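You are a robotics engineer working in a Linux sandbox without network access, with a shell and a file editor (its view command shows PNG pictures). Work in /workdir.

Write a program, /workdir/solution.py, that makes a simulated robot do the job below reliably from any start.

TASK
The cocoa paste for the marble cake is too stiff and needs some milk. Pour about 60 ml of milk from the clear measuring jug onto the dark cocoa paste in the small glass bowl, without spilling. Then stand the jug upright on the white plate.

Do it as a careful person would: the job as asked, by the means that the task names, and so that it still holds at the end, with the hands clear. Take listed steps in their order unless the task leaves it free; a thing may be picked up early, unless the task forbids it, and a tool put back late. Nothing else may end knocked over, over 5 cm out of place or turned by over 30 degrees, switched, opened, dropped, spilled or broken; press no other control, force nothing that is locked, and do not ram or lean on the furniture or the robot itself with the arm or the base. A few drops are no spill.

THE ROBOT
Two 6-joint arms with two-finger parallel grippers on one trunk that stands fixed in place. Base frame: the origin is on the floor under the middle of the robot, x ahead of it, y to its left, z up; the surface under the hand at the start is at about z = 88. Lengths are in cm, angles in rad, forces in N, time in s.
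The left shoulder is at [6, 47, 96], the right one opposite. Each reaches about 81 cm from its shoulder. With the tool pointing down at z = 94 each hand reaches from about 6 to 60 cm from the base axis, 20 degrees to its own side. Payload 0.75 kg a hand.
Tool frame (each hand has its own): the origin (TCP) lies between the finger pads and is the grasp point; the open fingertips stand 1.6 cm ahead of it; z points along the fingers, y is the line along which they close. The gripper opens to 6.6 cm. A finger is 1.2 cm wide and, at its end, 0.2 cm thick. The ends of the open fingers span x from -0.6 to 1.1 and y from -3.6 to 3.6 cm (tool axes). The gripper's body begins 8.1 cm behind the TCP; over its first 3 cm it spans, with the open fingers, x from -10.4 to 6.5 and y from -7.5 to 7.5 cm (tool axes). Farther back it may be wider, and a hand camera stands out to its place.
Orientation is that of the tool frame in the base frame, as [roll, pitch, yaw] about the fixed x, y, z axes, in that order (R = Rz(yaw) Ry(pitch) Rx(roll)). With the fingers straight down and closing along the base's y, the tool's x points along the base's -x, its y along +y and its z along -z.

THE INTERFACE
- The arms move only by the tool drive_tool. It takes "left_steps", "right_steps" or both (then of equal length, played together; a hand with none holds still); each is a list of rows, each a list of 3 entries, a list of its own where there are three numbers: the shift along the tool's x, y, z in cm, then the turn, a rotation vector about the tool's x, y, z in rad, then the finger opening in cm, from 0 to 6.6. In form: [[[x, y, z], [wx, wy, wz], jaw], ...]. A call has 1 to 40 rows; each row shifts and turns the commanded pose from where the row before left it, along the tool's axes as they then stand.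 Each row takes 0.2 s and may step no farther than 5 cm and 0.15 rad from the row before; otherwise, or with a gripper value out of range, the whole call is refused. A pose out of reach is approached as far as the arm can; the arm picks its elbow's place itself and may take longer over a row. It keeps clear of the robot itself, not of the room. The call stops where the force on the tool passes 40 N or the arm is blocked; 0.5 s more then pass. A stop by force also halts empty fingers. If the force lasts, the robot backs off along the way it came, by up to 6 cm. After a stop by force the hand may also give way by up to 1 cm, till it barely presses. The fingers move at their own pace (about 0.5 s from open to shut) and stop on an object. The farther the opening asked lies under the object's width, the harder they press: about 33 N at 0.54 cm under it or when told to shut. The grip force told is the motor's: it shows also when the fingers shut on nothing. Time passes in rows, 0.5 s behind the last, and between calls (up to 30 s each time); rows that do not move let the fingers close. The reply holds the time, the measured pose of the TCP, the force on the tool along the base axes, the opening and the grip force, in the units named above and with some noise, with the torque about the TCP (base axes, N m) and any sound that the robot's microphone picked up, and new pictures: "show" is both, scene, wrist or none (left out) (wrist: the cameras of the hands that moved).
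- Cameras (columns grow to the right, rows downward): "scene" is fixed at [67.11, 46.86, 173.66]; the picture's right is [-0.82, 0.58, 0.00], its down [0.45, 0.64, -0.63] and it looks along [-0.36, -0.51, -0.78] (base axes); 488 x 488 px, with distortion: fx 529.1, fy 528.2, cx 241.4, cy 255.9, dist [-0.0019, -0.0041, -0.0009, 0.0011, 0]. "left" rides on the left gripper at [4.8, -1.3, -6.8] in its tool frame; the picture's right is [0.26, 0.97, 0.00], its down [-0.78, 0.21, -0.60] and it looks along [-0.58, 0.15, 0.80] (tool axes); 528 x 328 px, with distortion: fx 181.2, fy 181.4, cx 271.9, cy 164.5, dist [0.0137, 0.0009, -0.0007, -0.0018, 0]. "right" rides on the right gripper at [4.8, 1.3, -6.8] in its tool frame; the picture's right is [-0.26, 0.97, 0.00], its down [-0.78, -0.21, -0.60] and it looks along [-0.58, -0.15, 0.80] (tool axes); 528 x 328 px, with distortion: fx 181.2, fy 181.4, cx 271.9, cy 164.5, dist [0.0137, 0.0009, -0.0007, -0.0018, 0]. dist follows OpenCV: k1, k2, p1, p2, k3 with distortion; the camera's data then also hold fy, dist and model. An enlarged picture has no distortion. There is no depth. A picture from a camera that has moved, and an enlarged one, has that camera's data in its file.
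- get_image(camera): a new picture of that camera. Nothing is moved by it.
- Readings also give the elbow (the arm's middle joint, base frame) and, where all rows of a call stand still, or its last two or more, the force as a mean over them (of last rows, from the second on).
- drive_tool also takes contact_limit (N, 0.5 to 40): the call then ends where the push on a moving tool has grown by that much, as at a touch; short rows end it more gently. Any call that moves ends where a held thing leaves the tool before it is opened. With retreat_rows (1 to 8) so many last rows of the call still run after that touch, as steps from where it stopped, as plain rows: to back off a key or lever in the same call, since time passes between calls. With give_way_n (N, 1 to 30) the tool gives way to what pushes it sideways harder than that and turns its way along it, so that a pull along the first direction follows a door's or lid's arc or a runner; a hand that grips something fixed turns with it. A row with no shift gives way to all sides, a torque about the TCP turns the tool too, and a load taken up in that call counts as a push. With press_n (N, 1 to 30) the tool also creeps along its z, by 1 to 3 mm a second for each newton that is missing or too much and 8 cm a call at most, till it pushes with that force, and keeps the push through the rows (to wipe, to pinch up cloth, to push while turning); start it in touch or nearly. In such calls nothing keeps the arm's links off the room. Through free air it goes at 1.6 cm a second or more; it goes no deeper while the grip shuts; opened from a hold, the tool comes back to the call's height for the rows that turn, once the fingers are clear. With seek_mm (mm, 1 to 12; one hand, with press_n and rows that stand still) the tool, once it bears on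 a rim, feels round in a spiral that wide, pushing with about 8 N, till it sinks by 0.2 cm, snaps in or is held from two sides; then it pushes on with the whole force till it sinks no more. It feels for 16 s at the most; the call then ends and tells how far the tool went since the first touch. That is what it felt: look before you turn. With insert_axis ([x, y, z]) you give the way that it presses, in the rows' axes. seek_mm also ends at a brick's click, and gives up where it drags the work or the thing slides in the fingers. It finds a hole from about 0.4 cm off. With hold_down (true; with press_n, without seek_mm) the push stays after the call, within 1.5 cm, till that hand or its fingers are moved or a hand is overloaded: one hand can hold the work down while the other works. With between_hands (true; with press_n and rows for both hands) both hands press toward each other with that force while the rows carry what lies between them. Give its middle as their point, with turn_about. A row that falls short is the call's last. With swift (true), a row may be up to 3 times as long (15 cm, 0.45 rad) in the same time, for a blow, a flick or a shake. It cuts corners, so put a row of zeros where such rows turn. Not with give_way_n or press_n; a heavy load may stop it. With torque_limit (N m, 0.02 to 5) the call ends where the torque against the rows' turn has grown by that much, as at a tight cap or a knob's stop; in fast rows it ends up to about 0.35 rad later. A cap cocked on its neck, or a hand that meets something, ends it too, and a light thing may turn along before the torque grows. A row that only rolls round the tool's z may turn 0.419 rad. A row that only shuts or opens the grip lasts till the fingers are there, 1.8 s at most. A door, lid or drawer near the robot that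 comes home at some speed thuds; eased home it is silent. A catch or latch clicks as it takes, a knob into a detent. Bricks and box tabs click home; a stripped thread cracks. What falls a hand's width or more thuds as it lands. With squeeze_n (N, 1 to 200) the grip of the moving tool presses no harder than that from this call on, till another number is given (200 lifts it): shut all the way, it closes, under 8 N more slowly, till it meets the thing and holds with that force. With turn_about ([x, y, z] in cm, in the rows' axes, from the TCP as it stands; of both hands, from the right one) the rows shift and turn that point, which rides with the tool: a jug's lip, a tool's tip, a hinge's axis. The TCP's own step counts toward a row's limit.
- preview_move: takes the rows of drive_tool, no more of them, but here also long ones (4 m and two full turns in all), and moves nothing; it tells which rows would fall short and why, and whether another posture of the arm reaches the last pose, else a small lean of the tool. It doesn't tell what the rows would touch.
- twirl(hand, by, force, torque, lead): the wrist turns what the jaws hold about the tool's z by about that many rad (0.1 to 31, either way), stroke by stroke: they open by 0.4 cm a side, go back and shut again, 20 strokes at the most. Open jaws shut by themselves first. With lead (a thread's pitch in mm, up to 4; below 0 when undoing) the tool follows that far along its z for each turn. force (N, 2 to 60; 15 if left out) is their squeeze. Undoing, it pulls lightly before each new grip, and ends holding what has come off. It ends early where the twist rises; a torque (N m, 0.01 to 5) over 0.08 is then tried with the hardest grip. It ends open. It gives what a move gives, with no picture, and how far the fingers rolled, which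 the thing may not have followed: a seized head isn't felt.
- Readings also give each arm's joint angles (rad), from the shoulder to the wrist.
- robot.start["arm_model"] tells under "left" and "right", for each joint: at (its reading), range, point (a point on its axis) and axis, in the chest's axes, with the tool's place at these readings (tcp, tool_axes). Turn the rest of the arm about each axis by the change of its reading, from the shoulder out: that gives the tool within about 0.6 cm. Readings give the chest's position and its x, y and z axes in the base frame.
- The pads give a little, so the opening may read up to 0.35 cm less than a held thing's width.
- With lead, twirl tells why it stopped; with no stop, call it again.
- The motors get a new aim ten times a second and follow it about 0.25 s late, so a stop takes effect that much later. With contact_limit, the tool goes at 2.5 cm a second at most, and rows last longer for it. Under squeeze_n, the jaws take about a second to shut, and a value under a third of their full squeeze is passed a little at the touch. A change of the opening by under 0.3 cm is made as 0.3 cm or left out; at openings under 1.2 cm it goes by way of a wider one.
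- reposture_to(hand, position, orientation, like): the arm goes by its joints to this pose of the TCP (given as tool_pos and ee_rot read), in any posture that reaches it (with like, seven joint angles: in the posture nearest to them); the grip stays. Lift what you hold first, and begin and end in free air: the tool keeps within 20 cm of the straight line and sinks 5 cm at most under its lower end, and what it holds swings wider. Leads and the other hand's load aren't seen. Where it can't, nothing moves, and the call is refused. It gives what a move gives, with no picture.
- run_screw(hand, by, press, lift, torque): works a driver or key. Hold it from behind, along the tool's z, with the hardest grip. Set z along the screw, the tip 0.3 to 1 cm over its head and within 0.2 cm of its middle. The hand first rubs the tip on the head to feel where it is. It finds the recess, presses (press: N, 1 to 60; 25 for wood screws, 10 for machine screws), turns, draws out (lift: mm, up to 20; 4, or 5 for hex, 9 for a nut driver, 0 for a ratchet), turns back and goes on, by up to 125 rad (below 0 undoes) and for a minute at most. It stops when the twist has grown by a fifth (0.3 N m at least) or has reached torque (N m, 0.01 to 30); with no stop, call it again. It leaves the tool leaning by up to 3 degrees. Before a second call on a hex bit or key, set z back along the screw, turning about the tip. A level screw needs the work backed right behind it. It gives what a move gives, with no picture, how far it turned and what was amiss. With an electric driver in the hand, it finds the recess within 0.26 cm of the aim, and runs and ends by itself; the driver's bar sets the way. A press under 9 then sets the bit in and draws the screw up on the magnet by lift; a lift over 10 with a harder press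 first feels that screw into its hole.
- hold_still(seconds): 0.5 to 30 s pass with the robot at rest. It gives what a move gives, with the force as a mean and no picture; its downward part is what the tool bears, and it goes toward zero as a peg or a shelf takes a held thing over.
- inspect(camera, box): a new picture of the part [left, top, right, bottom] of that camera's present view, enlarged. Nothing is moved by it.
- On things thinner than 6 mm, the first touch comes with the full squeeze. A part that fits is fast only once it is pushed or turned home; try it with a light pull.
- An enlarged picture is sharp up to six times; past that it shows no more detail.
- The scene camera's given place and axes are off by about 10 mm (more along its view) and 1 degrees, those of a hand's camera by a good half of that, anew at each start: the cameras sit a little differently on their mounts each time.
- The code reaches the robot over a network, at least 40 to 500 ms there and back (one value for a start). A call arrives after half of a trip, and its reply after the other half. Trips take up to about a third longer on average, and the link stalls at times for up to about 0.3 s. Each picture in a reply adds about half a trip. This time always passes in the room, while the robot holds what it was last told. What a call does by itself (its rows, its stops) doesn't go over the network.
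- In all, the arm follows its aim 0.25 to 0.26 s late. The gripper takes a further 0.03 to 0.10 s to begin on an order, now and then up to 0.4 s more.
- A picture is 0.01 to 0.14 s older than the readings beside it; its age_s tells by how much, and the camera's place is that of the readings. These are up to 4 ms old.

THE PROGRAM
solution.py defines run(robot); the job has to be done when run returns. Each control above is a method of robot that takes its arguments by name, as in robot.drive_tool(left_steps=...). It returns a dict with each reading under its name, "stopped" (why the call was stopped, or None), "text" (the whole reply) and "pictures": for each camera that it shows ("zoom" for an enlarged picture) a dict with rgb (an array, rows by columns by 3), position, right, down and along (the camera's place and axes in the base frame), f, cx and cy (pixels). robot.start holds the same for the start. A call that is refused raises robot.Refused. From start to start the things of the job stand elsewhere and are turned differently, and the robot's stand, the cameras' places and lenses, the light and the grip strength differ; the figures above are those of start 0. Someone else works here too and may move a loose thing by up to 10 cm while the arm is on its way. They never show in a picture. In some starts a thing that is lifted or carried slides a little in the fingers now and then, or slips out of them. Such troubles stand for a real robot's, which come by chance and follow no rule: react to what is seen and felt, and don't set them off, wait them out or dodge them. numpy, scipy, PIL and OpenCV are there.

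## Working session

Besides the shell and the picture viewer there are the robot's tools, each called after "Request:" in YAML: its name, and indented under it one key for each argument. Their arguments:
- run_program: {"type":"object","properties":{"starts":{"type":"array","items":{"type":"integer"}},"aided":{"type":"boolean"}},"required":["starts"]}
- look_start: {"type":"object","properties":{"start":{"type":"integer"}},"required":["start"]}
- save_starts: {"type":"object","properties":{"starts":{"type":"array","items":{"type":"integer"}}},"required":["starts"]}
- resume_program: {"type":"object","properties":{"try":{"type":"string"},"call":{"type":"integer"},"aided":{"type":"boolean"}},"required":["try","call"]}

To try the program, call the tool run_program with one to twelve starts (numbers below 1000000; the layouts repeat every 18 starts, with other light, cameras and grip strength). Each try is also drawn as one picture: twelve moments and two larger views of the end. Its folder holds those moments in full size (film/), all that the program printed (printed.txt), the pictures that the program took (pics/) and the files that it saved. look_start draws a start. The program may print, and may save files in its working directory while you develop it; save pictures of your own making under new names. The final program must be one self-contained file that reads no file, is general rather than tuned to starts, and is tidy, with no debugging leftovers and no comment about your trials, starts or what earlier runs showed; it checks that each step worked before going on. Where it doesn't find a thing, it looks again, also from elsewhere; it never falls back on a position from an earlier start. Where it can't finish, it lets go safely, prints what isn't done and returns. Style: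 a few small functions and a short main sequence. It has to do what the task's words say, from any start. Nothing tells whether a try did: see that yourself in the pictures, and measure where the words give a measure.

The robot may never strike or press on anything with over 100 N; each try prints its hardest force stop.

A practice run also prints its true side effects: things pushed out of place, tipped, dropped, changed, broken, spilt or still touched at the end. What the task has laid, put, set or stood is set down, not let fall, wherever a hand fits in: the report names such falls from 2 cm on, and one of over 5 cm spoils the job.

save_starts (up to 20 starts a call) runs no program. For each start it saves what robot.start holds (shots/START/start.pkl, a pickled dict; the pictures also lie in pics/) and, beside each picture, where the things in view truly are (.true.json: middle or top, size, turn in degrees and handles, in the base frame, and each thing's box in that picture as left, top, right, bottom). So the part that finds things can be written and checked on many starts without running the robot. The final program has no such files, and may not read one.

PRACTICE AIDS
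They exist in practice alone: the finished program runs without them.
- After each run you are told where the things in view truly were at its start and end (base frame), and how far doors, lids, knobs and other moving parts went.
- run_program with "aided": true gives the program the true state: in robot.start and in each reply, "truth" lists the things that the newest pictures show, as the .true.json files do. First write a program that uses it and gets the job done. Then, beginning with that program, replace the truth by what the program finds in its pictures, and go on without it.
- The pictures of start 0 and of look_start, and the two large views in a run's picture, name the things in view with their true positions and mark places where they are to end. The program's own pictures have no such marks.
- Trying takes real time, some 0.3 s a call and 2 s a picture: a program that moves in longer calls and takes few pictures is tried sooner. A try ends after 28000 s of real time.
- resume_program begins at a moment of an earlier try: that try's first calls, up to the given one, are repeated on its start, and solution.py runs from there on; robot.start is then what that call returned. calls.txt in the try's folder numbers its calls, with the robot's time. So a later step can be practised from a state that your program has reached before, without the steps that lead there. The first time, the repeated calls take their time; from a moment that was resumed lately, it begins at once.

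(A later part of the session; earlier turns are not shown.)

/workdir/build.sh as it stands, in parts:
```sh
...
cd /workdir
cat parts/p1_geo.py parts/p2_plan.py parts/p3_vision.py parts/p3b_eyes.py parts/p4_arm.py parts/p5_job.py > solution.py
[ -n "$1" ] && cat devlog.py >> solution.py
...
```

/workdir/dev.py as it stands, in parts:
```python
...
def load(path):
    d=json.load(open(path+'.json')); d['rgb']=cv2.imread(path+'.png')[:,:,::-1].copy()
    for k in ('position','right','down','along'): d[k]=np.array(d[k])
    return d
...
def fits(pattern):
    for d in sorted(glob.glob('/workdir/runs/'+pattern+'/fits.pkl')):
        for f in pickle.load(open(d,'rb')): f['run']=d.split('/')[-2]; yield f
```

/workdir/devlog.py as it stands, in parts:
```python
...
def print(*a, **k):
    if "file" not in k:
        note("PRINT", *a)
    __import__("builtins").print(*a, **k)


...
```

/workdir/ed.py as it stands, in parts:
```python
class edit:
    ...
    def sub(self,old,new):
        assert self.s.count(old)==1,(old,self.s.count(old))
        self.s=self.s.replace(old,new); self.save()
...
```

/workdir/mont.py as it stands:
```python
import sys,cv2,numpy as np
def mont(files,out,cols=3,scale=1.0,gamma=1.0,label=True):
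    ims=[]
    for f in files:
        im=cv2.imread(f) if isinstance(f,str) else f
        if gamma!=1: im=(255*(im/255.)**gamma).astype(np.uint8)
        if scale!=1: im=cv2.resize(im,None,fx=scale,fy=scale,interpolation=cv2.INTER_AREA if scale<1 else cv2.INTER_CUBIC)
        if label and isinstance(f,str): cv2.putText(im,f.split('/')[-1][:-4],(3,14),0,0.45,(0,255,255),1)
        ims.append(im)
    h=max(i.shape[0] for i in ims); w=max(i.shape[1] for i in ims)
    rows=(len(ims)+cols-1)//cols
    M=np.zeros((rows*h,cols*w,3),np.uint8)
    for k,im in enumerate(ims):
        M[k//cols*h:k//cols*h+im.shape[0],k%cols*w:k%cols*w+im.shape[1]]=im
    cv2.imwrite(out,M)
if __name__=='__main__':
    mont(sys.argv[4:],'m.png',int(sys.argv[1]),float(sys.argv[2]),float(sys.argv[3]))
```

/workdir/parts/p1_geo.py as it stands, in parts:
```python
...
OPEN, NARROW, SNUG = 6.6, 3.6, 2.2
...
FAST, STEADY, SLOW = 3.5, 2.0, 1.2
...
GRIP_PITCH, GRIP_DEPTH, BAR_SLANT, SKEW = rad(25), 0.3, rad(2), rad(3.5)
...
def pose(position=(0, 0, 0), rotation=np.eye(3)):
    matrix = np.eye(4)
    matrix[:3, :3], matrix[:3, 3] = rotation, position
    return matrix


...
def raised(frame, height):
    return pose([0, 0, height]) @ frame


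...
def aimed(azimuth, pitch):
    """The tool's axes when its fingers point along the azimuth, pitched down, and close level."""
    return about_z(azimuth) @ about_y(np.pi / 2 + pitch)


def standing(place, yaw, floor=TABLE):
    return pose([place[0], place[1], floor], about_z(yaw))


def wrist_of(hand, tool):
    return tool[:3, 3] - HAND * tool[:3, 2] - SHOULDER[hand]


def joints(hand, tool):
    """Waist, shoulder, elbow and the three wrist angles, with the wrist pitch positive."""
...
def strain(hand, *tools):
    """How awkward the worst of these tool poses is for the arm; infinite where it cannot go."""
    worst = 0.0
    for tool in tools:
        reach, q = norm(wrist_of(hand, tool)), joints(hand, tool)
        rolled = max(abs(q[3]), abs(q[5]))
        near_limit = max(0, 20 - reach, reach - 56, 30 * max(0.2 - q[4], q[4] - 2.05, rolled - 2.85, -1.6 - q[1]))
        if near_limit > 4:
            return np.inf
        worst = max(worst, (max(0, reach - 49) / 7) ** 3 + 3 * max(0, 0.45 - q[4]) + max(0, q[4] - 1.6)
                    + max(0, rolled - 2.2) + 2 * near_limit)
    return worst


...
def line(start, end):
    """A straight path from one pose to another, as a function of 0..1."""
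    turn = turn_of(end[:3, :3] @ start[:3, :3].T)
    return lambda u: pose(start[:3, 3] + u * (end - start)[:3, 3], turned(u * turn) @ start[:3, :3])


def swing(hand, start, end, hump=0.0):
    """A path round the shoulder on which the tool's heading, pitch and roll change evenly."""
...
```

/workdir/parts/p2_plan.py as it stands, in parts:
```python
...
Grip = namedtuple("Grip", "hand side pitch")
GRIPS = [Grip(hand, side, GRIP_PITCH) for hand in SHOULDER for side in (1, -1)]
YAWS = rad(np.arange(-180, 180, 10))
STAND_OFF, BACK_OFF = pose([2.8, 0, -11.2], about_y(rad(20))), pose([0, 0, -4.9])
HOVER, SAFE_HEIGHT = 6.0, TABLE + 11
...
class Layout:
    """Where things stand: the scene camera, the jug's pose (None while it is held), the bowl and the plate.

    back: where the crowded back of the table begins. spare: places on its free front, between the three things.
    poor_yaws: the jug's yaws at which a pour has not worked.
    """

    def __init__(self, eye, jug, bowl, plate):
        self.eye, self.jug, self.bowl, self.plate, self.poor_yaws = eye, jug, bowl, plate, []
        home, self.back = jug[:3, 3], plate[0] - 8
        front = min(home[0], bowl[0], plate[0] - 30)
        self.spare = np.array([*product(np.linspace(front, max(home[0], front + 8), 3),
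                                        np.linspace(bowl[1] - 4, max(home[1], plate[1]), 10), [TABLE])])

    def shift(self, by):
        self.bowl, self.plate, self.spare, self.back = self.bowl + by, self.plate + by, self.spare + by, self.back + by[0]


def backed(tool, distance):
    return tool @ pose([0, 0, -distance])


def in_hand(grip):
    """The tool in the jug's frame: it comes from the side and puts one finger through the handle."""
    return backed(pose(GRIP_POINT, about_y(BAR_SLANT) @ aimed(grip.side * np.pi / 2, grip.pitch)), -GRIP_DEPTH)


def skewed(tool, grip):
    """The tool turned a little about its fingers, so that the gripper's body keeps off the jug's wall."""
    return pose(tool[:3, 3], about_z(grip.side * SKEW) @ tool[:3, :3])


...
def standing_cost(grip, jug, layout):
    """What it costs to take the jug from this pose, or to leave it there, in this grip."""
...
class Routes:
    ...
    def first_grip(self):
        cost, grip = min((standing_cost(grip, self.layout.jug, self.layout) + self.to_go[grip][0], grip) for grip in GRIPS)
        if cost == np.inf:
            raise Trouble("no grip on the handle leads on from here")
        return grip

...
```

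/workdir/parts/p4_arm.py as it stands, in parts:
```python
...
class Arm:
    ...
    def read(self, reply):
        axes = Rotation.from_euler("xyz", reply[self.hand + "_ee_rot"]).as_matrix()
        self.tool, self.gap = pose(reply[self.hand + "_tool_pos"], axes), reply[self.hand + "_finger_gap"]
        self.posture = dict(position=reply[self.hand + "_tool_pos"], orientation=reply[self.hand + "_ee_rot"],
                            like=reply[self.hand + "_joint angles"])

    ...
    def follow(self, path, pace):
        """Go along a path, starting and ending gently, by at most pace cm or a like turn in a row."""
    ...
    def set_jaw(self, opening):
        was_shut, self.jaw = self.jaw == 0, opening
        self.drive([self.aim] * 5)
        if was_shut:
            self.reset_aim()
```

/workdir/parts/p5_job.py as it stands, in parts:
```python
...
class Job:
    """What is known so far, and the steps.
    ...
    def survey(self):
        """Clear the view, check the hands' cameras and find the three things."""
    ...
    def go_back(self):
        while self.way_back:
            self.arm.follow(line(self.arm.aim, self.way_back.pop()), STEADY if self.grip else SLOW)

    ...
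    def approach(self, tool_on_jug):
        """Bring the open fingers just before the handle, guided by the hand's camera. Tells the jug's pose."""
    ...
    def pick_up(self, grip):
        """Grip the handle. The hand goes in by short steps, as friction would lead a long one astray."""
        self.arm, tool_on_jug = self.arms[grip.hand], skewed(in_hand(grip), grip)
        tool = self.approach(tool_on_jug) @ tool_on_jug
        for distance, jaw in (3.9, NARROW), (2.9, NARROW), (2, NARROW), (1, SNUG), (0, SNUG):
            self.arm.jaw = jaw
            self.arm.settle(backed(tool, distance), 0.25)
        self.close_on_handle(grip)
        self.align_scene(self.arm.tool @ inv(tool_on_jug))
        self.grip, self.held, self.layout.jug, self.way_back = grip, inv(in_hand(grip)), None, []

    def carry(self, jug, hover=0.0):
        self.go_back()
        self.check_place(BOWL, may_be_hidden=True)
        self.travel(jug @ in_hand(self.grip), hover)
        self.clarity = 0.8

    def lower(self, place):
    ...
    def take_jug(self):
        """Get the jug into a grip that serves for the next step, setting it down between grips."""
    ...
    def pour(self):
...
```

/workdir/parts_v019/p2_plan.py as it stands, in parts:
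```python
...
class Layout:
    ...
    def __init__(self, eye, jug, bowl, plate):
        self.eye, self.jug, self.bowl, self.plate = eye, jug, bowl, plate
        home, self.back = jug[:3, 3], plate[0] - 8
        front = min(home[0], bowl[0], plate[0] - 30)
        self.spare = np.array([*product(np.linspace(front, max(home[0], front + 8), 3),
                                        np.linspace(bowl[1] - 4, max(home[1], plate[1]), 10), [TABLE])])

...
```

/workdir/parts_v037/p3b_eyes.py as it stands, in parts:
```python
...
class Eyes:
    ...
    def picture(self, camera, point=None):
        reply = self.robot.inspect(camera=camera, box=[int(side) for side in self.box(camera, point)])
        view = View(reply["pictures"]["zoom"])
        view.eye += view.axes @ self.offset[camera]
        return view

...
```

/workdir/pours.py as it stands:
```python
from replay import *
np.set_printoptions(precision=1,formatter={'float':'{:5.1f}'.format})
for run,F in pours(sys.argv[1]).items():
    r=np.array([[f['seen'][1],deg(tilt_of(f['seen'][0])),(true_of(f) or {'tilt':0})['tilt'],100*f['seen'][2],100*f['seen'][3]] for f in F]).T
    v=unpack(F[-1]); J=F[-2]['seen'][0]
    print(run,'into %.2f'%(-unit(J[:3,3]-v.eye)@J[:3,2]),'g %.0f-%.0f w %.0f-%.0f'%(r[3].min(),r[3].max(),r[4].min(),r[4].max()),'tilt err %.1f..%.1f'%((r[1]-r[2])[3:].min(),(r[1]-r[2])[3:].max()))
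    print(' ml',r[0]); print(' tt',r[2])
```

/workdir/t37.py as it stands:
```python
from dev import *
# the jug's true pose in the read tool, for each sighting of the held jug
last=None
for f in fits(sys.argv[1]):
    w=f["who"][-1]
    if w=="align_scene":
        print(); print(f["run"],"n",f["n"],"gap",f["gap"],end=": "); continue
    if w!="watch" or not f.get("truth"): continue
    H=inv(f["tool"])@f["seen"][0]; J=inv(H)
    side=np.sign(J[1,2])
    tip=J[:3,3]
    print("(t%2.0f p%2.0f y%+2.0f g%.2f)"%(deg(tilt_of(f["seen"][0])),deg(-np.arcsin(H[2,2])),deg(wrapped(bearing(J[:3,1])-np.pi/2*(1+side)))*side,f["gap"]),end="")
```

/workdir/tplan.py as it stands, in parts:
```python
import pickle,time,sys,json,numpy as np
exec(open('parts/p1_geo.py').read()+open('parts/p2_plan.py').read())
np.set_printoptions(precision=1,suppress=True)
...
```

Request:
run_program:
  starts: [45,31,133,38,400,402,406,411]
  aided: true

```text
start 45: the program ran to its end; ended at 349 s after 196 calls; force stops 0; side effects: none; picture: runs/041_start45/film.png
truly, at the start (base frame, cm): measuring jug middle [44.3, 11.1, 95.2], turned 92.0 degrees; small glass bowl middle [42.7, -14.7, 92.5], turned -102.0 degrees; side plate middle [64.0, 16.0, 89.0], turned -90.0 degrees
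truly, at the end (base frame, cm): measuring jug middle [62.7, 14.9, 95.9], turned -154.0 degrees; small glass bowl middle [42.7, -14.7, 92.5], turned -102.0 degrees; side plate middle [64.0, 16.0, 89.0], turned -90.0 degrees; kitchen scale tare button middle [41.6, 74.2, 89.9], slid to -0.0 (shut 0.0, open 0.2); kitchen scale middle [50.0, 80.0, 88.9], turned -88.0 degrees
truly, parts that move: kitchen scale tare button slides from 0 (shut) to 2 (open) mm: -0 at the start, -0 to -0 on the way, -0 at the end; baking cupboard drawer slides from 0 (shut) to 475 (open) mm: 0 at the start, 0 to 0 on the way, 0 at the end; oven temperature dial turns from 0 (shut) to 270 (open) degrees: 0 at the start, 0 to 0 on the way, 0 at the end
Poured 60 ml.

start 31: the program ran to its end; ended at 427 s after 218 calls; force stops 0; side effects: none; picture: runs/041_start31/film.png
truly, at the start (base frame, cm): measuring jug middle [31.9, 14.0, 95.2], turned 73.0 degrees; small glass bowl middle [42.8, -9.6, 92.5], turned 155.0 degrees; side plate middle [64.0, 16.0, 89.0], turned -90.0 degrees; oven glove middle [35.7, -76.9, 89.4], turned -86.0 degrees; whisk middle [53.5, 36.0, 90.7], turned -87.0 degrees; pastry brush middle [63.0, -44.5, 88.6], turned -2.0 degrees
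truly, at the end (base frame, cm): measuring jug middle [63.2, 15.0, 95.9], turned -147.0 degrees; small glass bowl middle [42.8, -9.6, 92.5], turned 155.0 degrees; side plate middle [64.0, 16.0, 89.0], turned -90.0 degrees; oven glove middle [35.7, -76.9, 89.4], turned -86.0 degrees; kitchen scale middle [50.0, 80.0, 88.9], turned -88.0 degrees
truly, parts that move: baking cupboard drawer slides from 0 (shut) to 475 (open) mm: 0 at the start, 0 to 0 on the way, 0 at the end; kitchen scale tare button slides from 0 (shut) to 2 (open) mm: -0 at the start, -0 to -0 on the way, -0 at the end
Poured 64 ml.
Trying again: the left arm would run into a limit.

start 133: the program ran to its end; ended at 321 s after 150 calls; force stops 0; side effects: none; picture: runs/041_start133/film.png
truly, at the start (base frame, cm): measuring jug middle [31.4, 13.4, 95.2], turned -176.0 degrees; small glass bowl middle [43.4, -16.3, 92.5], turned -173.0 degrees; side plate middle [64.0, 6.0, 89.0], turned -90.0 degrees; whisk middle [53.5, 26.0, 90.7], turned -87.0 degrees
truly, at the end (base frame, cm): measuring jug middle [63.1, 5.0, 95.9], turned -153.0 degrees; small glass bowl middle [43.4, -16.3, 92.5], turned -173.0 degrees; side plate middle [64.0, 6.0, 89.0], turned -90.0 degrees; oven glove middle [35.7, -86.9, 89.4], turned -86.0 degrees; kitchen scale tare button middle [41.6, 64.2, 89.9], slid to -0.0 (shut 0.0, open 0.2); kitchen scale middle [50.0, 70.0, 88.9], turned -88.0 degrees
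truly, parts that move: kitchen scale tare button slides from 0 (shut) to 2 (open) mm: -0 at the start, -0 to -0 on the way, -0 at the end; baking cupboard drawer slides from 0 (shut) to 475 (open) mm: 0 at the start, 0 to 0 on the way, 0 at the end; top tool cabinet drawer slides from 0 (shut) to 475 (open) mm: 0 at the start, 0 to 0 on the way, 0 at the end
Poured 60 ml.

start 38: the program ran to its end; ended at 292 s after 150 calls; force stops 0; side effects: none; picture: runs/041_start38/film.png
truly, at the start (base frame, cm): measuring jug middle [36.5, -5.5, 95.2], turned -176.0 degrees; small glass bowl middle [51.4, -30.8, 92.5], turned -74.0 degrees; side plate middle [64.0, 1.0, 89.0], turned -90.0 degrees; kitchen scale tare button middle [41.6, 59.2, 89.9], slid to -0.0 (shut 0.0, open 0.2); kitchen scale middle [50.0, 65.0, 88.9], turned -88.0 degrees; whisk middle [53.5, 21.0, 90.7], turned -87.0 degrees
truly, at the end (base frame, cm): measuring jug middle [62.8, 0.2, 95.9], turned -155.0 degrees; small glass bowl middle [51.4, -30.8, 92.5], turned -74.0 degrees; side plate middle [64.0, 1.0, 89.0], turned -90.0 degrees; kitchen scale tare button middle [41.6, 59.2, 89.9], slid to -0.0 (shut 0.0, open 0.2); kitchen scale middle [50.0, 65.0, 88.9], turned -88.0 degrees
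truly, parts that move: kitchen scale tare button slides from 0 (shut) to 2 (open) mm: -0 at the start, -0 to -0 on the way, -0 at the end; baking cupboard drawer slides from 0 (shut) to 475 (open) mm: 0 at the start, 0 to 0 on the way, 0 at the end
Poured 63 ml.

start 400: the program ran to its end; ended at 340 s after 193 calls; force stops 0; side effects: none; picture: runs/041_start400/film.png
truly, at the start (base frame, cm): measuring jug middle [36.0, 18.0, 95.2], turned 84.0 degrees; small glass bowl middle [38.8, -5.3, 92.5], turned -178.0 degrees; side plate middle [64.0, 6.0, 89.0], turned -90.0 degrees; whisk middle [53.5, 26.0, 90.7], turned -87.0 degrees; loaf tin middle [65.5, -44.5, 91.5], turned 2.0 degrees; pastry brush middle [63.0, -54.5, 88.6], turned -2.0 degrees
truly, at the end (base frame, cm): measuring jug middle [63.2, 5.4, 95.9], turned -152.0 degrees; small glass bowl middle [38.8, -5.3, 92.5], turned -178.0 degrees; side plate middle [64.0, 6.0, 89.0], turned -90.0 degrees; oven glove middle [35.7, -86.9, 89.4], turned -86.0 degrees; kitchen scale tare button middle [41.6, 64.2, 89.9], slid to -0.0 (shut 0.0, open 0.2); kitchen scale middle [50.0, 70.0, 88.9], turned -88.0 degrees
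truly, parts that move: kitchen scale tare button slides from 0 (shut) to 2 (open) mm: -0 at the start, -0 to -0 on the way, -0 at the end; top tool cabinet drawer slides from 0 (shut) to 475 (open) mm: 0 at the start, 0 to 0 on the way, 0 at the end; baking cupboard drawer slides from 0 (shut) to 475 (open) mm: 0 at the start, 0 to 0 on the way, 0 at the end; oven door turns from 0 (shut) to 88 (open) degrees: -0 at the start, -0 to -0 on the way, -0 at the end
Poured 65 ml.

start 402: the program ran to its end; ended at 268 s after 147 calls; force stops 0; side effects: none; picture: runs/041_start402/film.png
truly, at the start (base frame, cm): measuring jug middle [37.2, 6.9, 95.2], turned -75.0 degrees; small glass bowl middle [38.1, -19.5, 92.5], turned 71.0 degrees; side plate middle [64.0, 6.0, 89.0], turned -90.0 degrees; kitchen scale tare button middle [41.6, 64.2, 89.9], slid to -0.0 (shut 0.0, open 0.2); whisk middle [53.5, 26.0, 90.7], turned -87.0 degrees; kitchen scale middle [50.0, 70.0, 88.9], turned -88.0 degrees
truly, at the end (base frame, cm): measuring jug middle [63.0, 5.4, 95.9], turned -147.0 degrees; small glass bowl middle [38.1, -19.5, 92.5], turned 71.0 degrees; side plate middle [64.0, 6.0, 89.0], turned -90.0 degrees; oven glove middle [35.7, -86.9, 89.4], turned -86.0 degrees; kitchen scale tare button middle [41.6, 64.2, 89.9], slid to -0.0 (shut 0.0, open 0.2); kitchen scale middle [50.0, 70.0, 88.9], turned -88.0 degrees
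truly, parts that move: kitchen scale tare button slides from 0 (shut) to 2 (open) mm: -0 at the start, -0 to -0 on the way, -0 at the end; baking cupboard drawer slides from 0 (shut) to 475 (open) mm: 0 at the start, 0 to 0 on the way, 0 at the end
Poured 60 ml.

start 406: the program ran to its end; ended at 305 s after 170 calls; force stops 0; side effects: none; picture: runs/041_start406/film.png
truly, at the start (base frame, cm): measuring jug middle [33.7, 11.8, 95.2], turned -97.0 degrees; small glass bowl middle [32.7, -21.1, 92.5], turned -81.0 degrees; side plate middle [64.0, 6.0, 89.0], turned -90.0 degrees; whisk middle [53.5, 26.0, 90.7], turned -87.0 degrees; kitchen scale middle [50.0, 70.0, 88.9], turned -88.0 degrees
truly, at the end (base frame, cm): measuring jug middle [63.0, 5.0, 95.9], turned -155.0 degrees; small glass bowl middle [32.7, -21.1, 92.5], turned -81.0 degrees; side plate middle [64.0, 6.0, 89.0], turned -90.0 degrees; oven glove middle [35.6, -86.9, 89.4], turned -86.0 degrees; kitchen scale middle [50.0, 70.0, 88.9], turned -88.0 degrees
truly, parts that move: baking cupboard drawer slides from 0 (shut) to 475 (open) mm: 0 at the start, 0 to 0 on the way, 0 at the end; oven door turns from 0 (shut) to 88 (open) degrees: -0 at the start, -0 to -0 on the way, -0 at the end
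Poured 57 ml.

start 411: the program ran to its end; ended at 350 s after 157 calls; force stops 0; side effects: none; picture: runs/041_start411/film.png
truly, at the start (base frame, cm): measuring jug middle [36.9, 4.9, 95.2], turned -80.0 degrees; small glass bowl middle [37.0, -19.1, 92.5], turned 4.0 degrees; side plate middle [64.0, 6.0, 89.0], turned -90.0 degrees; whisk middle [53.5, 26.0, 90.7], turned -87.0 degrees
truly, at the end (base frame, cm): measuring jug middle [62.4, 5.6, 95.9], turned -152.0 degrees; small glass bowl middle [37.0, -19.1, 92.5], turned 4.0 degrees; side plate middle [64.0, 6.0, 89.0], turned -90.0 degrees; oven glove middle [35.7, -86.9, 89.4], turned -86.0 degrees; kitchen scale tare button middle [41.6, 64.2, 89.9], slid to -0.0 (shut 0.0, open 0.2); kitchen scale middle [50.0, 70.0, 88.9], turned -88.0 degrees
truly, parts that move: kitchen scale tare button slides from 0 (shut) to 2 (open) mm: -0 at the start, -0 to -0 on the way, -0 at the end; baking cupboard drawer slides from 0 (shut) to 475 (open) mm: 0 at the start, 0 to 0 on the way, 0 at the end
Poured 64 ml.
```

```bash
cd /workdir; python t32.py 'runs/041*'; grep -h "pick_up\|jaw .* 0.0" runs/041*/dev.txt | sed -E "s/.*hand='(\w+)', side=(-?1).*/\n\1 \2/; s/.*gap ([0-9.]+).*/ \1/" | tr -d '\n' | sed -E 's/(left|right)/\n\1/g'; echo; python t37.py '041*' | fold -w 230;  grep -n "limit" -B14 -A12 runs/041_start31/dev.txt | cut -c1-200
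```

```text
21
mean [ 0.11 -0.11  1.86] sd [0.09 0.2  1.67]
fwd -0.03 out -0.40 dyaw -0 041_start133 right -1 0.82 ('0.49', '0.67', '0.6')
fwd -0.01 out -0.32 dyaw -0 041_start31 left -1 0.84 ('0.47', '0.00', '0.4')
fwd 0.00 out 0.00 dyaw 0 041_start45 right 1 0.90 ('0.42', '0.00', '0.6')
fwd 0.09 out -0.40 dyaw -0 041_start45 left -1 0.84 ('0.49', '0.29', '0.2')
fwd 0.10 out -0.11 dyaw 3 041_start38 left 1 0.67 ('0.53', '0.59', '0.2')
fwd 0.10 out -0.31 dyaw 1 041_start400 left -1 0.74 ('0.51', '0.00', '0.4')
fwd 0.10 out -0.31 dyaw 1 041_start400 left -1 0.89 ('0.51', '0.00', '0.4')
fwd 0.11 out -0.29 dyaw 5 041_start38 right -1 0.62 ('0.57', '0.72', '0.7')
fwd 0.13 out -0.20 dyaw 1 041_start402 left 1 0.56 ('0.59', '0.64', '0.3')
fwd 0.15 out -0.06 dyaw 4 041_start402 right 1 0.60 ('0.34', '0.00', '0.7')
fwd 0.16 out 0.00 dyaw 4 041_start31 right -1 0.62 ('0.49', '0.61', '0.4')
fwd 0.17 out -0.30 dyaw 1 041_start133 left 1 0.75 ('0.59', '0.64', '0.4')
fwd 0.17 out -0.00 dyaw 1 041_start411 right 1 0.83 ('0.44', '0.20', '0.2')
fwd 0.17 out -0.00 dyaw 1 041_start45 right 1 0.83 ('0.42', '0.00', '0.6')
fwd 0.21 out 0.29 dyaw 2 041_start400 right -1 0.55 ('0.61', '0.58', '0.4')
fwd 0.26 out -0.02 dyaw 1 041_start411 left 1 0.82 ('0.60', '0.72', '0.3')
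fwd 0.31 out 0.26 dyaw 4 041_start45 left 1 0.61 ('0.63', '0.67', '0.4')
[-0.01  0.05  0.1   0.17  0.26] [-0.4  -0.4  -0.3  -0.07  0.    0.26  0.29]

right -1 0.82
left 1 0.75
left -1 0.84
right -1 0.62
left 1
left 1 0.60
right -1 0.62
left 1 0.67
left -1 0.89 0.74
right -1 0.55
left 1 0.62
right 1 0.60
left 1 0.56 2.16
right 1 0.85
left 1 0.57
right 1 0.83
left 1 0.82
left -1 0.84
right 1 0.90 0.83
left 1 0.61

041_start133 n 9 gap 0.82: (t 6 p25 y-0 g0.68)(t41 p26 y+0 g0.68)(t59 p27 y+0 g0.68)(t63 p27 y-0 g0.68)(t66 p28 y+0 g0.68)(t66 p28 y+0 g0.68)(t68 p28 y+0 g0.68)(t70 p28 y+0 g0.68)(t72 p28 y+0 g0.68)(t74 p28 y+1 g0.65)(t75 p25 y+0 
g0.57)(t76 p25 y+0 g0.57)(t76 p25 y+0 g0.57)(t76 p25 y+0 g0.57)(t72 p25 y+0 g0.57)(t 6 p19 y+0 g0.53)(t 1 p18 y+1 g0.53)
041_start133 n 40 gap 0.75: (t 3 p27 y+3 g0.68)(t 3 p27 y+3 g0.68)(t 3 p27 y+3 g0.68)(t 1 p26 y+3 g0.68)
041_start31 n 9 gap 0.84: (t 3 p23 y+5 g0.86)(t 0 p23 y+6 g0.86)
041_start31 n 21 gap 0.62: (t 6 p23 y-0 g0.62)(t42 p23 y+0 g0.62)(t56 p23 y+1 g0.62)(t60 p23 y+1 g0.62)(t62 p23 y+1 g0.62)(t63 p23 y+1 g0.62)(t65 p23 y+1 g0.62)(t67 p23 y+1 g0.62)(t69 p23 y+1 g0.62)(t71 p23 y+1 g0.62)(t72 p23 y+1 
g0.62)(t72 p23 y+1 g0.62)(t73 p23 y+1 g0.62)(t73 p23 y+1 g0.60)(t66 p22 y+1 g0.60)(t 5 p24 y+1 g0.62)(t 1 p24 y+1 g0.62)
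041_start31 n 61 gap 0.6: (t10 p25 y-1 g0.60)(t 2 p25 y-2 g0.60)
041_start38 n 9 gap 0.62: (t 6 p22 y+2 g0.55)(t45 p23 y+3 g0.55)(t59 p23 y+3 g0.55)(t64 p23 y+3 g0.55)(t65 p23 y+2 g0.55)(t67 p23 y+2 g0.55)(t69 p23 y+2 g0.55)(t71 p23 y+2 g0.55)(t73 p24 y+2 g0.55)(t75 p24 y+2 g0.55)(t76 p24 y+2 g
0.55)(t76 p23 y+2 g0.55)(t76 p23 y+2 g0.55)(t77 p24 y+2 g0.55)(t70 p23 y+2 g0.55)(t 7 p17 y+1 g0.43)(t 1 p16 y-1 g0.43)
041_start38 n 40 gap 0.67: (t 5 p21 y+1 g0.58)(t 0 p21 y+1 g0.58)
041_start400 n 9 gap 0.74: (t 5 p25 y-1 g0.67)(t 0 p25 y-1 g0.67)
041_start400 n 21 gap 0.55: (t 6 p24 y+3 g0.53)(t40 p23 y+5 g0.53)(t57 p23 y+5 g0.53)(t61 p23 y+5 g0.53)(t62 p23 y+5 g0.53)(t64 p23 y+5 g0.53)(t66 p23 y+5 g0.53)(t68 p23 y+6 g0.53)(t70 p23 y+6 g0.53)(t72 p23 y+6 g0.53)(t73 p23 y+6
 g0.53)(t68 p23 y+5 g0.53)(t 5 p21 y+1 g0.53)(t 0 p22 y+0 g0.53)
041_start400 n 49 gap 0.62: (t 3 p23 y+2 g0.62)(t 0 p24 y+3 g0.62)
041_start402 n 9 gap 0.6: (t 6 p22 y+0 g0.60)(t46 p21 y-1 g0.60)(t60 p21 y-1 g0.60)(t64 p22 y-2 g0.60)(t65 p22 y-2 g0.60)(t67 p22 y-1 g0.60)(t69 p22 y-1 g0.60)(t71 p22 y-1 g0.60)(t73 p22 y-1 g0.60)(t75 p22 y-1 g0.60)(t76 p22 y-1 g
0.60)(t76 p22 y-1 g0.60)(t70 p22 y-0 g0.60)(t 8 p20 y+0 g0.60)(t 1 p20 y+1 g0.60)
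041_start402 n 38 gap 0.56: (t 2 p27 y-0 g0.56)(t 3 p27 y-0 g0.56)(t 2 p27 y-0 g0.56)(t 0 p27 y-0 g0.56)
041_start406 n 10 gap 0.85: (t 4 p27 y-1 g0.85)(t41 p25 y+4 g0.85)(t58 p24 y+4 g0.85)(t61 p24 y+4 g0.85)(t64 p24 y+3 g0.85)(t65 p24 y+3 g0.85)(t67 p24 y+3 g0.85)(t69 p24 y+3 g0.85)(t71 p24 y+3 g0.85)(t73 p24 y+3 g0.85)(t74 p24 y+3
 g0.83)(t74 p24 y+3 g0.83)(t75 p24 y+3 g0.83)(t75 p24 y+3 g0.83)(t75 p24 y+3 g0.83)(t75 p24 y+2 g0.83)(t76 p24 y+2 g0.83)(t76 p24 y+2 g0.83)(t72 p24 y+2 g0.83)(t 4 p24 y+3 g0.83)(t 0 p23 y+3 g0.83)
041_start406 n 45 gap 0.57: (t 7 p28 y+2 g0.57)(t 7 p28 y+2 g0.57)(t 7 p28 y+2 g0.57)(t 0 p27 y+1 g0.57)
041_start411 n 9 gap 0.83: (t 5 p23 y+2 g0.85)(t42 p22 y+1 g0.85)(t57 p22 y+2 g0.85)(t62 p22 y+2 g0.85)(t63 p22 y+2 g0.85)(t64 p22 y+2 g0.85)(t66 p22 y+2 g0.85)(t69 p22 y+2 g0.85)(t71 p22 y+2 g0.83)(t72 p23 y+2 g0.83)(t73 p23 y+2 
g0.83)(t73 p23 y+2 g0.83)(t74 p23 y+2 g0.83)(t67 p22 y+2 g0.83)(t 4 p24 y+2 g0.62)(t 0 p24 y+2 g0.62)
041_start411 n 39 gap 0.82: (t 9 p22 y+3 g0.80)(t 9 p22 y+3 g0.80)(t 9 p22 y+3 g0.80)(t 1 p22 y+3 g0.80)
041_start45 n 10 gap 0.84: (t 4 p27 y-0 g0.86)(t 0 p26 y-0 g0.86)
041_start45 n 24 gap 0.83: (t10 p20 y-2 g0.77)(t10 p20 y-2 g0.77)(t10 p20 y-2 g0.77)(t38 p19 y-2 g0.74)(t58 p20 y-2 g0.73)(t62 p19 y-3 g0.73)(t54 p20 y-2 g0.73)(t61 p19 y-2 g0.71)(t63 p19 y-2 g0.70)(t65 p19 y-1 g0.70)(t67 p19 y-1 
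g0.68)(t69 p19 y-1 g0.68)(t71 p19 y-1 g0.68)(t73 p19 y-1 g0.68)(t74 p19 y-1 g0.67)(t69 p19 y-1 g0.67)(t 7 p19 y+1 g0.67)(t 0 p19 y-0 g0.67)
041_start45 n 60 gap 0.61: (t 8 p19 y+0 g0.56)(t 8 p19 y+4 g0.56)(t 1 p20 y+4 g0.56)94- 273.3   o045 plate [64.08 15.73 88.03] 0.85 TRUE [64.0, 16.0, 89.0] yaw -90.0 tilt 0 z [88.0, 90.0]
95- 273.3   o046 fit_st [31.11 16.03 87.69] yaw -169.4 tilt 0.5 ml 74.4 g 0.81 w 0.76 moved 0.2 1deg TRUE [30.0, 15.9, 95.2] yaw -169.0 tilt 0 z [88.0, 102.5]
96- 273.3 pick_up Grip(hand='left', side=1, pitch=np.float64(0.4363323129985824))
97- 278.5     jaw left 3.6 gap 3.56 [ 25.1   80.06 122.37] TRUE [30.0, 15.9, 95.2] yaw -169.0 tilt 0 z [88.0, 102.5]
98- 285.9   o047 bowl [43.08 -9.88 88.3 ] 0.87 TRUE [42.8, -9.6, 92.5] yaw 155.0 tilt 0 z [88.0, 97.0]
99- 285.9   o048 aim_at [32.68 16.06 88.21] yaw -168.5 tilt 6.4 ml 75.4 g 0.76 w 0.73 moved 1.3 6deg TRUE [30.0, 15.9, 95.2] yaw -169.0 tilt 0 z [88.0, 102.5]
100- 289.5   o049 fit_st [31.04 16.05 87.67] yaw -169.1 tilt 0.6 ml 71.2 g 0.83 w 0.75 moved 0.3 1deg TRUE [30.0, 15.9, 95.2] yaw -169.0 tilt 0 z [88.0, 102.5]
101- 289.5   o050 aim_at [31.91 15.56 88.53] yaw -168.9 tilt 6.8 ml 79.2 g 0.78 w 0.82 moved 1.0 1deg TRUE [30.0, 15.9, 95.2] yaw -169.0 tilt 0 z [88.0, 102.5]
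102- 302.9     settle 2 calls, off 0.14 [ 0.03  0.04 -0.13] lead [-0.17 -0.11  0.02] 0.4deg F [-2.9, 0.3, 4.3] gap 3.56
103- 302.9   o051 aim_at [31.79 16.14 88.42] yaw -168.5 tilt 8.0 ml 65.5 g 0.60 w 0.53 moved 0.5 1deg TRUE [30.0, 15.9, 95.2] yaw -169.0 tilt 0 z [88.0, 102.5]
104- 307.2     settle 2 calls, off 0.14 [ 0.    0.02 -0.14] lead [ 0.05 -0.35  0.48] 0.8deg F [-7.2, 7.6, -0.6] gap 3.56
105- 308.6     settle 1 calls, off 0.17 [ 0.09  0.12 -0.02] lead [-0.04 -0.47  0.5 ] 1.1deg F [-5.5, 9.9, 1.2] gap 3.56
106- 309.9     settle 1 calls, off 0.08 [ 0.03 -0.03 -0.02] lead [-0.07 -0.43  0.52] 1.2deg F [-4.6, 10.2, 2.7] gap 3.56
107- 311.1     settle 1 calls, off 0.06 [-0.03 -0.01 -0.04] lead [-0.05 -0.42  0.56] 1.1deg F [-5.5, 10.6, 2.8] gap 2.16
108: 311.1 PRINT Trying again: the left arm would run into a limit.
109- 311.1 let_go
110- 311.1 withdraw
111- 312.8     jaw left 2.2 gap 2.16 [21.21 14.08 96.57] TRUE [30.0, 15.9, 95.2] yaw -169.0 tilt 0 z [88.0, 102.5]
112- 326.9     backed out TRUE [30.0, 15.9, 95.2] yaw -169.0 tilt 0 z [88.0, 102.5]
113- 336.1 look_round
114- 336.1   o052 bowl [43.06 -9.87 88.27] 0.88 TRUE [42.8, -9.6, 92.5] yaw 155.0 tilt 0 z [88.0, 97.0]
115- 336.1   o053 plate [64.07 15.73 88.03] 0.85 TRUE [64.0, 16.0, 89.0] yaw -90.0 tilt 0 z [88.0, 90.0]
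116- 336.1   o054 fit_st [31.06 16.04 87.67] yaw -168.7 tilt 0.6 ml 72.6 g 0.82 w 0.75 moved 0.2 1deg TRUE [30.0, 15.9, 95.2] yaw -169.0 tilt 0 z [88.0, 102.5]
117- 336.1   o055 fit_st [31.11 16.02 87.79] yaw -169.4 tilt 0.9 ml 67.7 g 0.82 w 0.75 moved 0.4 1deg TRUE [30.0, 15.9, 95.2] yaw -169.0 tilt 0 z [88.0, 102.5]
118- 336.1 pick_up Grip(hand='left', side=1, pitch=np.float64(0.4363323129985824))
119- 343.5     jaw left 3.6 gap 3.56 [ 24.99  79.86 122.57] TRUE [30.0, 15.9, 95.2] yaw -169.0 tilt 0 z [88.0, 102.5]
120- 352.2   o056 bowl [43.06 -9.87 88.27] 0.87 TRUE [42.8, -9.6, 92.5] yaw 155.0 tilt 0 z [88.0, 97.0]
```

```bash
cd /workdir; python pours.py 'runs/041*' | cut -c1-220; cat devscale.py
```

```text
# ======== development: weigh the jug before and after the pour
_plate_plan, _search = plate_plan, search


def search(view, thing, near, others):
    if near is None or near[1] < 50:
        yield from _search(view, thing, near, others)


def weigh(job, name):
    global plate_plan
    scale = job.layout.plate + [-12.0, 64.0, 1.8]

    def plate_plan(grip, layout):
        back, layout.back = layout.back, 64
        best = min((standing_cost(grip, standing(scale, yaw, scale[2]), layout), yaw) for yaw in YAWS if np.cos(yaw) < 0.1)
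        layout.back = back
        return best

    poured, job.poured = job.poured, True
    job.take_jug()
    scale = job.layout.plate + [-12.0, 64.0, 1.8]
    job.carry(standing(scale, plate_plan(job.grip, job.layout)[1], scale[2]), HOVER)
    job.lower(scale)
    arm = job.arm
    jug = arm.tool @ job.held
    job.grip, job.layout.jug = None, standing(jug[:3, 3], yaw_of(jug))
    job.way_out = [arm.tool @ STAND_OFF, backed(arm.tool, 4.5)]
    arm.set_jaw(NARROW)
    while job.way_out:
        arm.follow(line(arm.aim, job.way_out.pop()), SLOW)
    job.eyes.robot.hold_still(seconds=2)
    display = scale + [-8.5, 0, 0]
    for camera in ("scene", arm.hand):
        cv2.imwrite("w_%s_%s.png" % (name, camera), job.eyes.picture(camera, display).rgb[:, :, ::-1])
    arm.follow(line(arm.aim, raised(arm.aim, 10)), STEADY)
    arm.follow(swing(arm.hand, arm.aim, pose([32, scale[1] - 6, 112], aimed(rad(15), rad(75)))), FAST)
    for camera in ("scene", arm.hand):
        cv2.imwrite("w_%s_%s2.png" % (name, camera), job.eyes.picture(camera, display).rgb[:, :, ::-1])
    arm.follow(swing(arm.hand, arm.aim, pose([26, 50, 122], aimed(0, rad(60)))), FAST)
    job.arm, job.poured, plate_plan = None, poured, _plate_plan
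    job.layout.jug = raised(job.layout.jug, 1.8)


def _run(robot):
    job = Job(robot)
    job.survey()
    weigh(job, "before")
    seen = job.eyes.find(JUG, "scene", job.layout.jug[:3, 3])
    job.layout.jug = standing(seen[:3, 3], yaw_of(seen), 89.8)
    job.take_jug()
    job.pour()
    weigh(job, "after")
```

```bash
cd /workdir; python - <<'E'
exec(open('/workdir/dev.py').read())
for f in fits("041_start31"):
    if f["n"] in (51,) or (f["who"][-1]=="aim_at_handle" and f["n"]>55):
        g=Grip("left",1,GRIP_PITCH); tool=f["seen"][0]@skewed(in_hand(g),g)
        for d in (4.9,2,1,0):
            t=backed(tool,d); print(f["n"],d,joints("left",t),norm(wrist_of("left",t)),strain("left",t))
t=standing([31,16],rad(-170))@in_hand(g); print(joints("left",t),strain("left",t))
import pickle
s=pickle.load(open(glob.glob('/workdir/shots/0/start.pkl')[0],'rb'))
for j in s["arm_model"]["left"]["joints"] if "joints" in s["arm_model"]["left"] else s["arm_model"]["left"]: print(j)
E
python pours.py '041*' | cut -c1-220
```

```text
51 4.9 [-1.01 -0.5   2.71 -2.26  0.25  2.57] 18.819399751008493 3.32952413948205
51 2 [-1.04 -0.35  2.66 -2.58  0.31  2.87] 20.22421302822047 2.5842299952309298
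51 1 [-1.05 -0.3   2.64 -2.65  0.33  2.94] 20.780573522619026 6.434624630454845
51 0 [-1.06 -0.25  2.62 -2.7   0.35  2.99] 21.369269506632822 inf
57 4.9 [-0.88 -0.46  2.74 -2.23  0.44  2.61] 17.855412448012814 4.722878389376308
57 2 [-0.94 -0.31  2.69 -2.46  0.48  2.82] 19.44766866499181 1.7228229185423825
57 1 [-0.95 -0.27  2.66 -2.52  0.49  2.87] 20.064725701436206 1.8781037173188926
57 0 [-0.97 -0.22  2.64 -2.57  0.5   2.91] 20.711702451620074 4.539968544150245
59 4.9 [-0.97 -0.49  2.71 -2.16  0.3   2.49] 18.838591986106675 3.0543906133122722
59 2 [-1.01 -0.34  2.66 -2.47  0.35  2.79] 20.2571650856763 0.8919107522136176
59 1 [-1.02 -0.29  2.64 -2.54  0.37  2.85] 20.817707378853306 1.1241137120961724
59 0 [-1.03 -0.25  2.62 -2.6   0.38  2.91] 21.41030461517968 4.4322964231960755
60 4.9 [-0.97 -0.5   2.72 -2.15  0.29  2.49] 18.54919219272477 3.65968351157988
60 2 [-1.02 -0.35  2.67 -2.47  0.34  2.8 ] 19.938063724098676 1.0515674082484812
60 1 [-1.03 -0.3   2.65 -2.55  0.36  2.87] 20.490455059281114 1.908075518492145
60 0 [-1.04 -0.26  2.63 -2.61  0.38  2.92] 21.07584190504897 5.317578660733378
[-0.89 -0.26  2.61 -2.11  0.52  2.44] 0.23979702854679008
at
range
point
axis
slides
tcp
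tool_axes
041_start133 into 0.34 g 82-86 w 69-80 tilt err -0.5..0.3
 ml [113.6 115.5 103.9 108.3 110.0 106.6 106.8  95.5  75.3  62.1  56.1  51.6  49.7  48.5]
 tt [ 41.0  59.0  63.0  66.0  66.0  68.0  70.0  72.0  74.0  75.0  76.0  76.0  76.0  72.0]
041_start31 into 0.81 g 75-83 w 60-74 tilt err -0.9..0.1
 ml [145.1 147.3 138.4 139.3 139.2 140.4 141.1 131.2 112.1  96.2  89.3  82.6  77.0  75.6]
 tt [ 41.0  56.0  60.0  62.0  63.0  65.0  67.0  69.0  72.0  73.0  73.0  73.0  74.0  67.0]
041_start38 into 0.73 g 75-79 w 60-73 tilt err -0.9..-0.0
 ml [119.0 110.2 110.0 106.8 108.1 107.5 102.7  88.3  67.4  57.6  51.0  50.9  45.5  44.8]
 tt [ 46.0  60.0  64.0  66.0  67.0  69.0  71.0  73.0  75.0  76.0  76.0  76.0  77.0  70.0]
041_start400 into 0.61 g 83-85 w 70-78 tilt err -1.9..-1.1
 ml [138.6 131.0 133.1 132.9 131.8 130.5 124.7 105.3  82.1  70.9  68.3]
 tt [ 41.0  59.0  63.0  64.0  65.0  67.0  69.0  72.0  74.0  75.0  69.0]
041_start402 into 0.84 g 79-85 w 68-71 tilt err -1.2..0.1
 ml [113.8 105.9 107.7 104.7 109.9 110.2 100.9  81.8  65.6  55.2  49.4  47.5]
 tt [ 46.0  60.0  64.0  66.0  67.0  69.0  72.0  74.0  76.0  76.0  76.0  71.0]
041_start406 into 0.84 g 81-86 w 61-73 tilt err 0.6..1.4
 ml [131.6 129.9 121.5 120.6 121.0 119.5 118.3 115.5 102.6  86.6  78.9  75.9  71.7  67.0  65.1  63.6  61.4  64.0]
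 tt [ 39.0  56.0  60.0  63.0  64.0  66.0  68.0  70.0  72.0  73.0  73.0  74.0  74.0  74.0  74.0  75.0  75.0  71.0]
041_start411 into 0.73 g 82-88 w 70-83 tilt err -0.7..0.0
 ml [131.6 126.1 127.2 127.4 127.4 128.7 125.4 108.0  90.7  76.6  69.9  63.9  63.0]
 tt [ 42.0  58.0  63.0  64.0  65.0  67.0  69.0  71.0  73.0  74.0  74.0  75.0  67.0]
041_start45 into -0.28 g 61-79 w 58-74 tilt err -1.4..-0.3
 ml [135.9 118.1 124.9 123.4 123.7 123.2 110.6  92.9  74.4  65.9  63.5]
 tt [ 40.0  59.0  62.0  63.0  66.0  68.0  70.0  72.0  74.0  75.0  70.0]
```

```bash
cd /workdir; cat > e27.py <<'E'
from ed import edit
g=edit("parts/p1_geo.py")
g.sub("+ max(0, rolled - 2.2) + 2 * near_limit)","+ 2 * max(0, rolled + 0.2 / q[4] - 2.5) + 2 * near_limit)")
p=edit("parts/p2_plan.py")
p.sub("    poor_yaws: the jug's yaws at which a pour has not worked.\n","    poor_yaws: the jug's yaws at which a pour has not worked. poor_grips: those tried in vain where the jug stands.\n")
p.sub("        self.eye, self.jug, self.bowl, self.plate, self.poor_yaws = eye, jug, bowl, plate, []\n","        self.eye, self.jug, self.bowl, self.plate = eye, jug, bowl, plate\n        self.poor_yaws, self.poor_grips = [], []\n")
p.sub('''        cost, grip = min((standing_cost(grip, self.layout.jug, self.layout) + self.to_go[grip][0], grip) for grip in GRIPS)
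''','''        cost, grip = min((standing_cost(grip, self.layout.jug, self.layout) + self.to_go[grip][0]
                          + 2 * self.layout.poor_grips.count(grip), grip) for grip in GRIPS)
''')
j=edit("parts/p5_job.py")
j.sub('''        tool = self.approach(tool_on_jug) @ tool_on_jug
''','''        self.layout.poor_grips.append(grip)
        tool = self.approach(tool_on_jug) @ tool_on_jug
''')
j.sub('''        self.grip, self.held, self.layout.jug, self.way_back = grip, inv(in_hand(grip)), None, []
''','''        self.grip, self.held, self.way_back = grip, inv(in_hand(grip)), []
        self.layout.jug, self.layout.poor_grips = None, []
''')
E
python e27.py; python tplan.py 0 18
cat > devscale.py <<'E'


# ======== development: weigh the jug after the pour
def weigh(job, name):
    global plate_plan
    scale = job.layout.plate + [-12.0, 64.0, 1.8]

    def plate_plan(grip, layout):
        back, layout.back = layout.back, 64
        best = min((standing_cost(grip, standing(scale, yaw, scale[2]), layout), yaw) for yaw in YAWS if np.cos(yaw) < 0.1)
        layout.back = back
        return best

    job.take_jug()
    scale = job.layout.plate + [-12.0, 64.0, 1.8]
    job.carry(standing(scale, plate_plan(job.grip, job.layout)[1], scale[2]), HOVER)
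    job.lower(scale)
    arm = job.arm
    job.grip, job.way_back = None, [arm.tool @ STAND_OFF, arm.tool @ BACK_OFF]
    arm.set_jaw(SNUG)
    job.go_back()
    job.eyes.robot.hold_still(seconds=2)
    display = scale + [-8.5, 0, 0]
    for camera in ("scene", arm.hand):
        cv2.imwrite("w_%s_%s.png" % (name, camera), job.eyes.picture(camera, display).rgb[:, :, ::-1])
    arm.follow(line(arm.aim, raised(arm.aim, 10)), STEADY)
    arm.follow(swing(arm.hand, arm.aim, pose([32, scale[1] - 6, 112], aimed(rad(15), rad(75)))), FAST)
    for camera in ("scene", arm.hand):
        cv2.imwrite("w_%s_%s2.png" % (name, camera), job.eyes.picture(camera, display).rgb[:, :, ::-1])


def _run(robot):
    job = Job(robot)
    job.survey()
    while not job.poured:
        with suppress(Moved):
            job.take_jug()
            job.pour()
    weigh(job, "after")
E
./build.sh dev devscale.py; ls runs/024*/w_*
```

```text
0 3  l-1(0.6) >[34,-0,110](0.2) r-1(0.2) POUR(0.6 y160 d45 w0.6) >[38,9,-180](0.0) l+1(0.0) PLATE(0.8 y-150) 1.9s
1 3  l-1(0.0) >[34,3,110](0.1) r-1(0.4) POUR(1.3 y-160 d43 w0.6) >[34,3,140](0.0) l+1(0.3) PLATE(1.1 y-150) 1.2s
2 1  r-1(0.0) POUR(2.0 y-180 d50 w1.4) PLATE(2.5 y150) 1.4s
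3 2  l-1(0.4) >[34,-10,90](0.2) r-1(0.1) POUR(4.1 y110 d42 w2.7) PLATE(2.5 y150) 1.5s
4 2  l-1(0.1) POUR(0.7 y40 d52 w0.6) >[38,17,140](0.3) l+1(0.5) PLATE(1.1 y-150) 1.0s
5 3  l+1(0.2) >[39,9,140](0.4) r-1(0.2) POUR(0.7 y160 d45 w0.7) >[39,9,140](0.2) l+1(0.4) PLATE(1.2 y-150) 1.0s
6 2  r+1(0.9) POUR(1.0 y-60 d37 w0.8) >[34,5,-100](0.1) l+1(0.2) PLATE(1.1 y-150) 1.3s
7 2  r-1(0.1) POUR(0.8 y-180 d46 w0.7) >[41,13,-180](0.1) l+1(0.0) PLATE(1.1 y-150) 1.4s
8 3  l-1(0.0) >[38,8,130](0.5) r-1(0.4) POUR(0.6 y170 d40 w0.6) >[34,8,140](0.0) l+1(0.3) PLATE(0.9 y-150) 1.1s
9 4  l-1(0.0) >[34,16,140](0.4) l+1(0.4) >[34,12,-90](0.0) r+1(0.4) POUR(2.4 y-120 d51 w1.8) >[34,12,-90](0.4) l+1(0.0) PLATE(0.8 y-150) 1.4s
10 3  l+1(0.0) >[41,13,-180](0.0) r-1(0.0) POUR(0.6 y170 d35 w0.6) >[41,13,-180](0.0) l+1(0.0) PLATE(1.1 y-150) 1.5s
11 1  l+1(0.8) POUR(1.1 y-160 d53 w0.6) PLATE(0.9 y-150) 0.7s
12 4  l-1(0.0) >[39,21,150](0.4) l+1(0.3) >[39,13,-90](0.0) r+1(0.4) POUR(3.7 y-120 d53 w2.3) >[39,13,-90](0.4) l+1(0.0) PLATE(0.7 y-140) 1.3s
13 3  l-1(0.2) >[31,9,130](0.4) r-1(0.4) POUR(0.7 y-170 d50 w0.6) >[35,16,-180](0.3) l+1(0.0) PLATE(0.8 y-150) 1.2s
14 2  r-1(1.4) POUR(1.8 y120 d50 w1.3) >[39,-4,-180](0.0) l+1(0.0) PLATE(1.2 y-150) 1.5s
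15 2  r+1(1.0) POUR(1.0 y-70 d37 w1.0) >[34,6,-100](0.2) l+1(0.1) PLATE(1.1 y-150) 1.0s
16 3  l+1(0.0) >[38,16,-180](0.0) r-1(0.2) POUR(0.6 y170 d39 w0.6) >[38,16,-180](0.2) l+1(0.0) PLATE(0.8 y-150) 1.4s
17 3  l-1(0.0) >[38,2,110](0.1) r-1(0.4) POUR(0.6 y170 d39 w0.6) >[38,9,-180](0.0) l+1(0.0) PLATE(1.1 y-150) 1.3s
1382 solution.py
runs/024_start2/w_before_left.png
runs/024_start2/w_before_left2.png
runs/024_start2/w_before_scene.png
runs/024_start2/w_before_scene2.png
runs/024_start21/w_before_left.png
runs/024_start21/w_before_left2.png
runs/024_start21/w_before_scene.png
runs/024_start21/w_before_scene2.png
runs/024_start3/w_before_left.png
runs/024_start3/w_before_left2.png
runs/024_start3/w_before_scene.png
runs/024_start3/w_before_scene2.png
runs/024_start38/w_before_left.png
runs/024_start38/w_before_left2.png
runs/024_start38/w_before_scene.png
runs/024_start38/w_before_scene2.png
```

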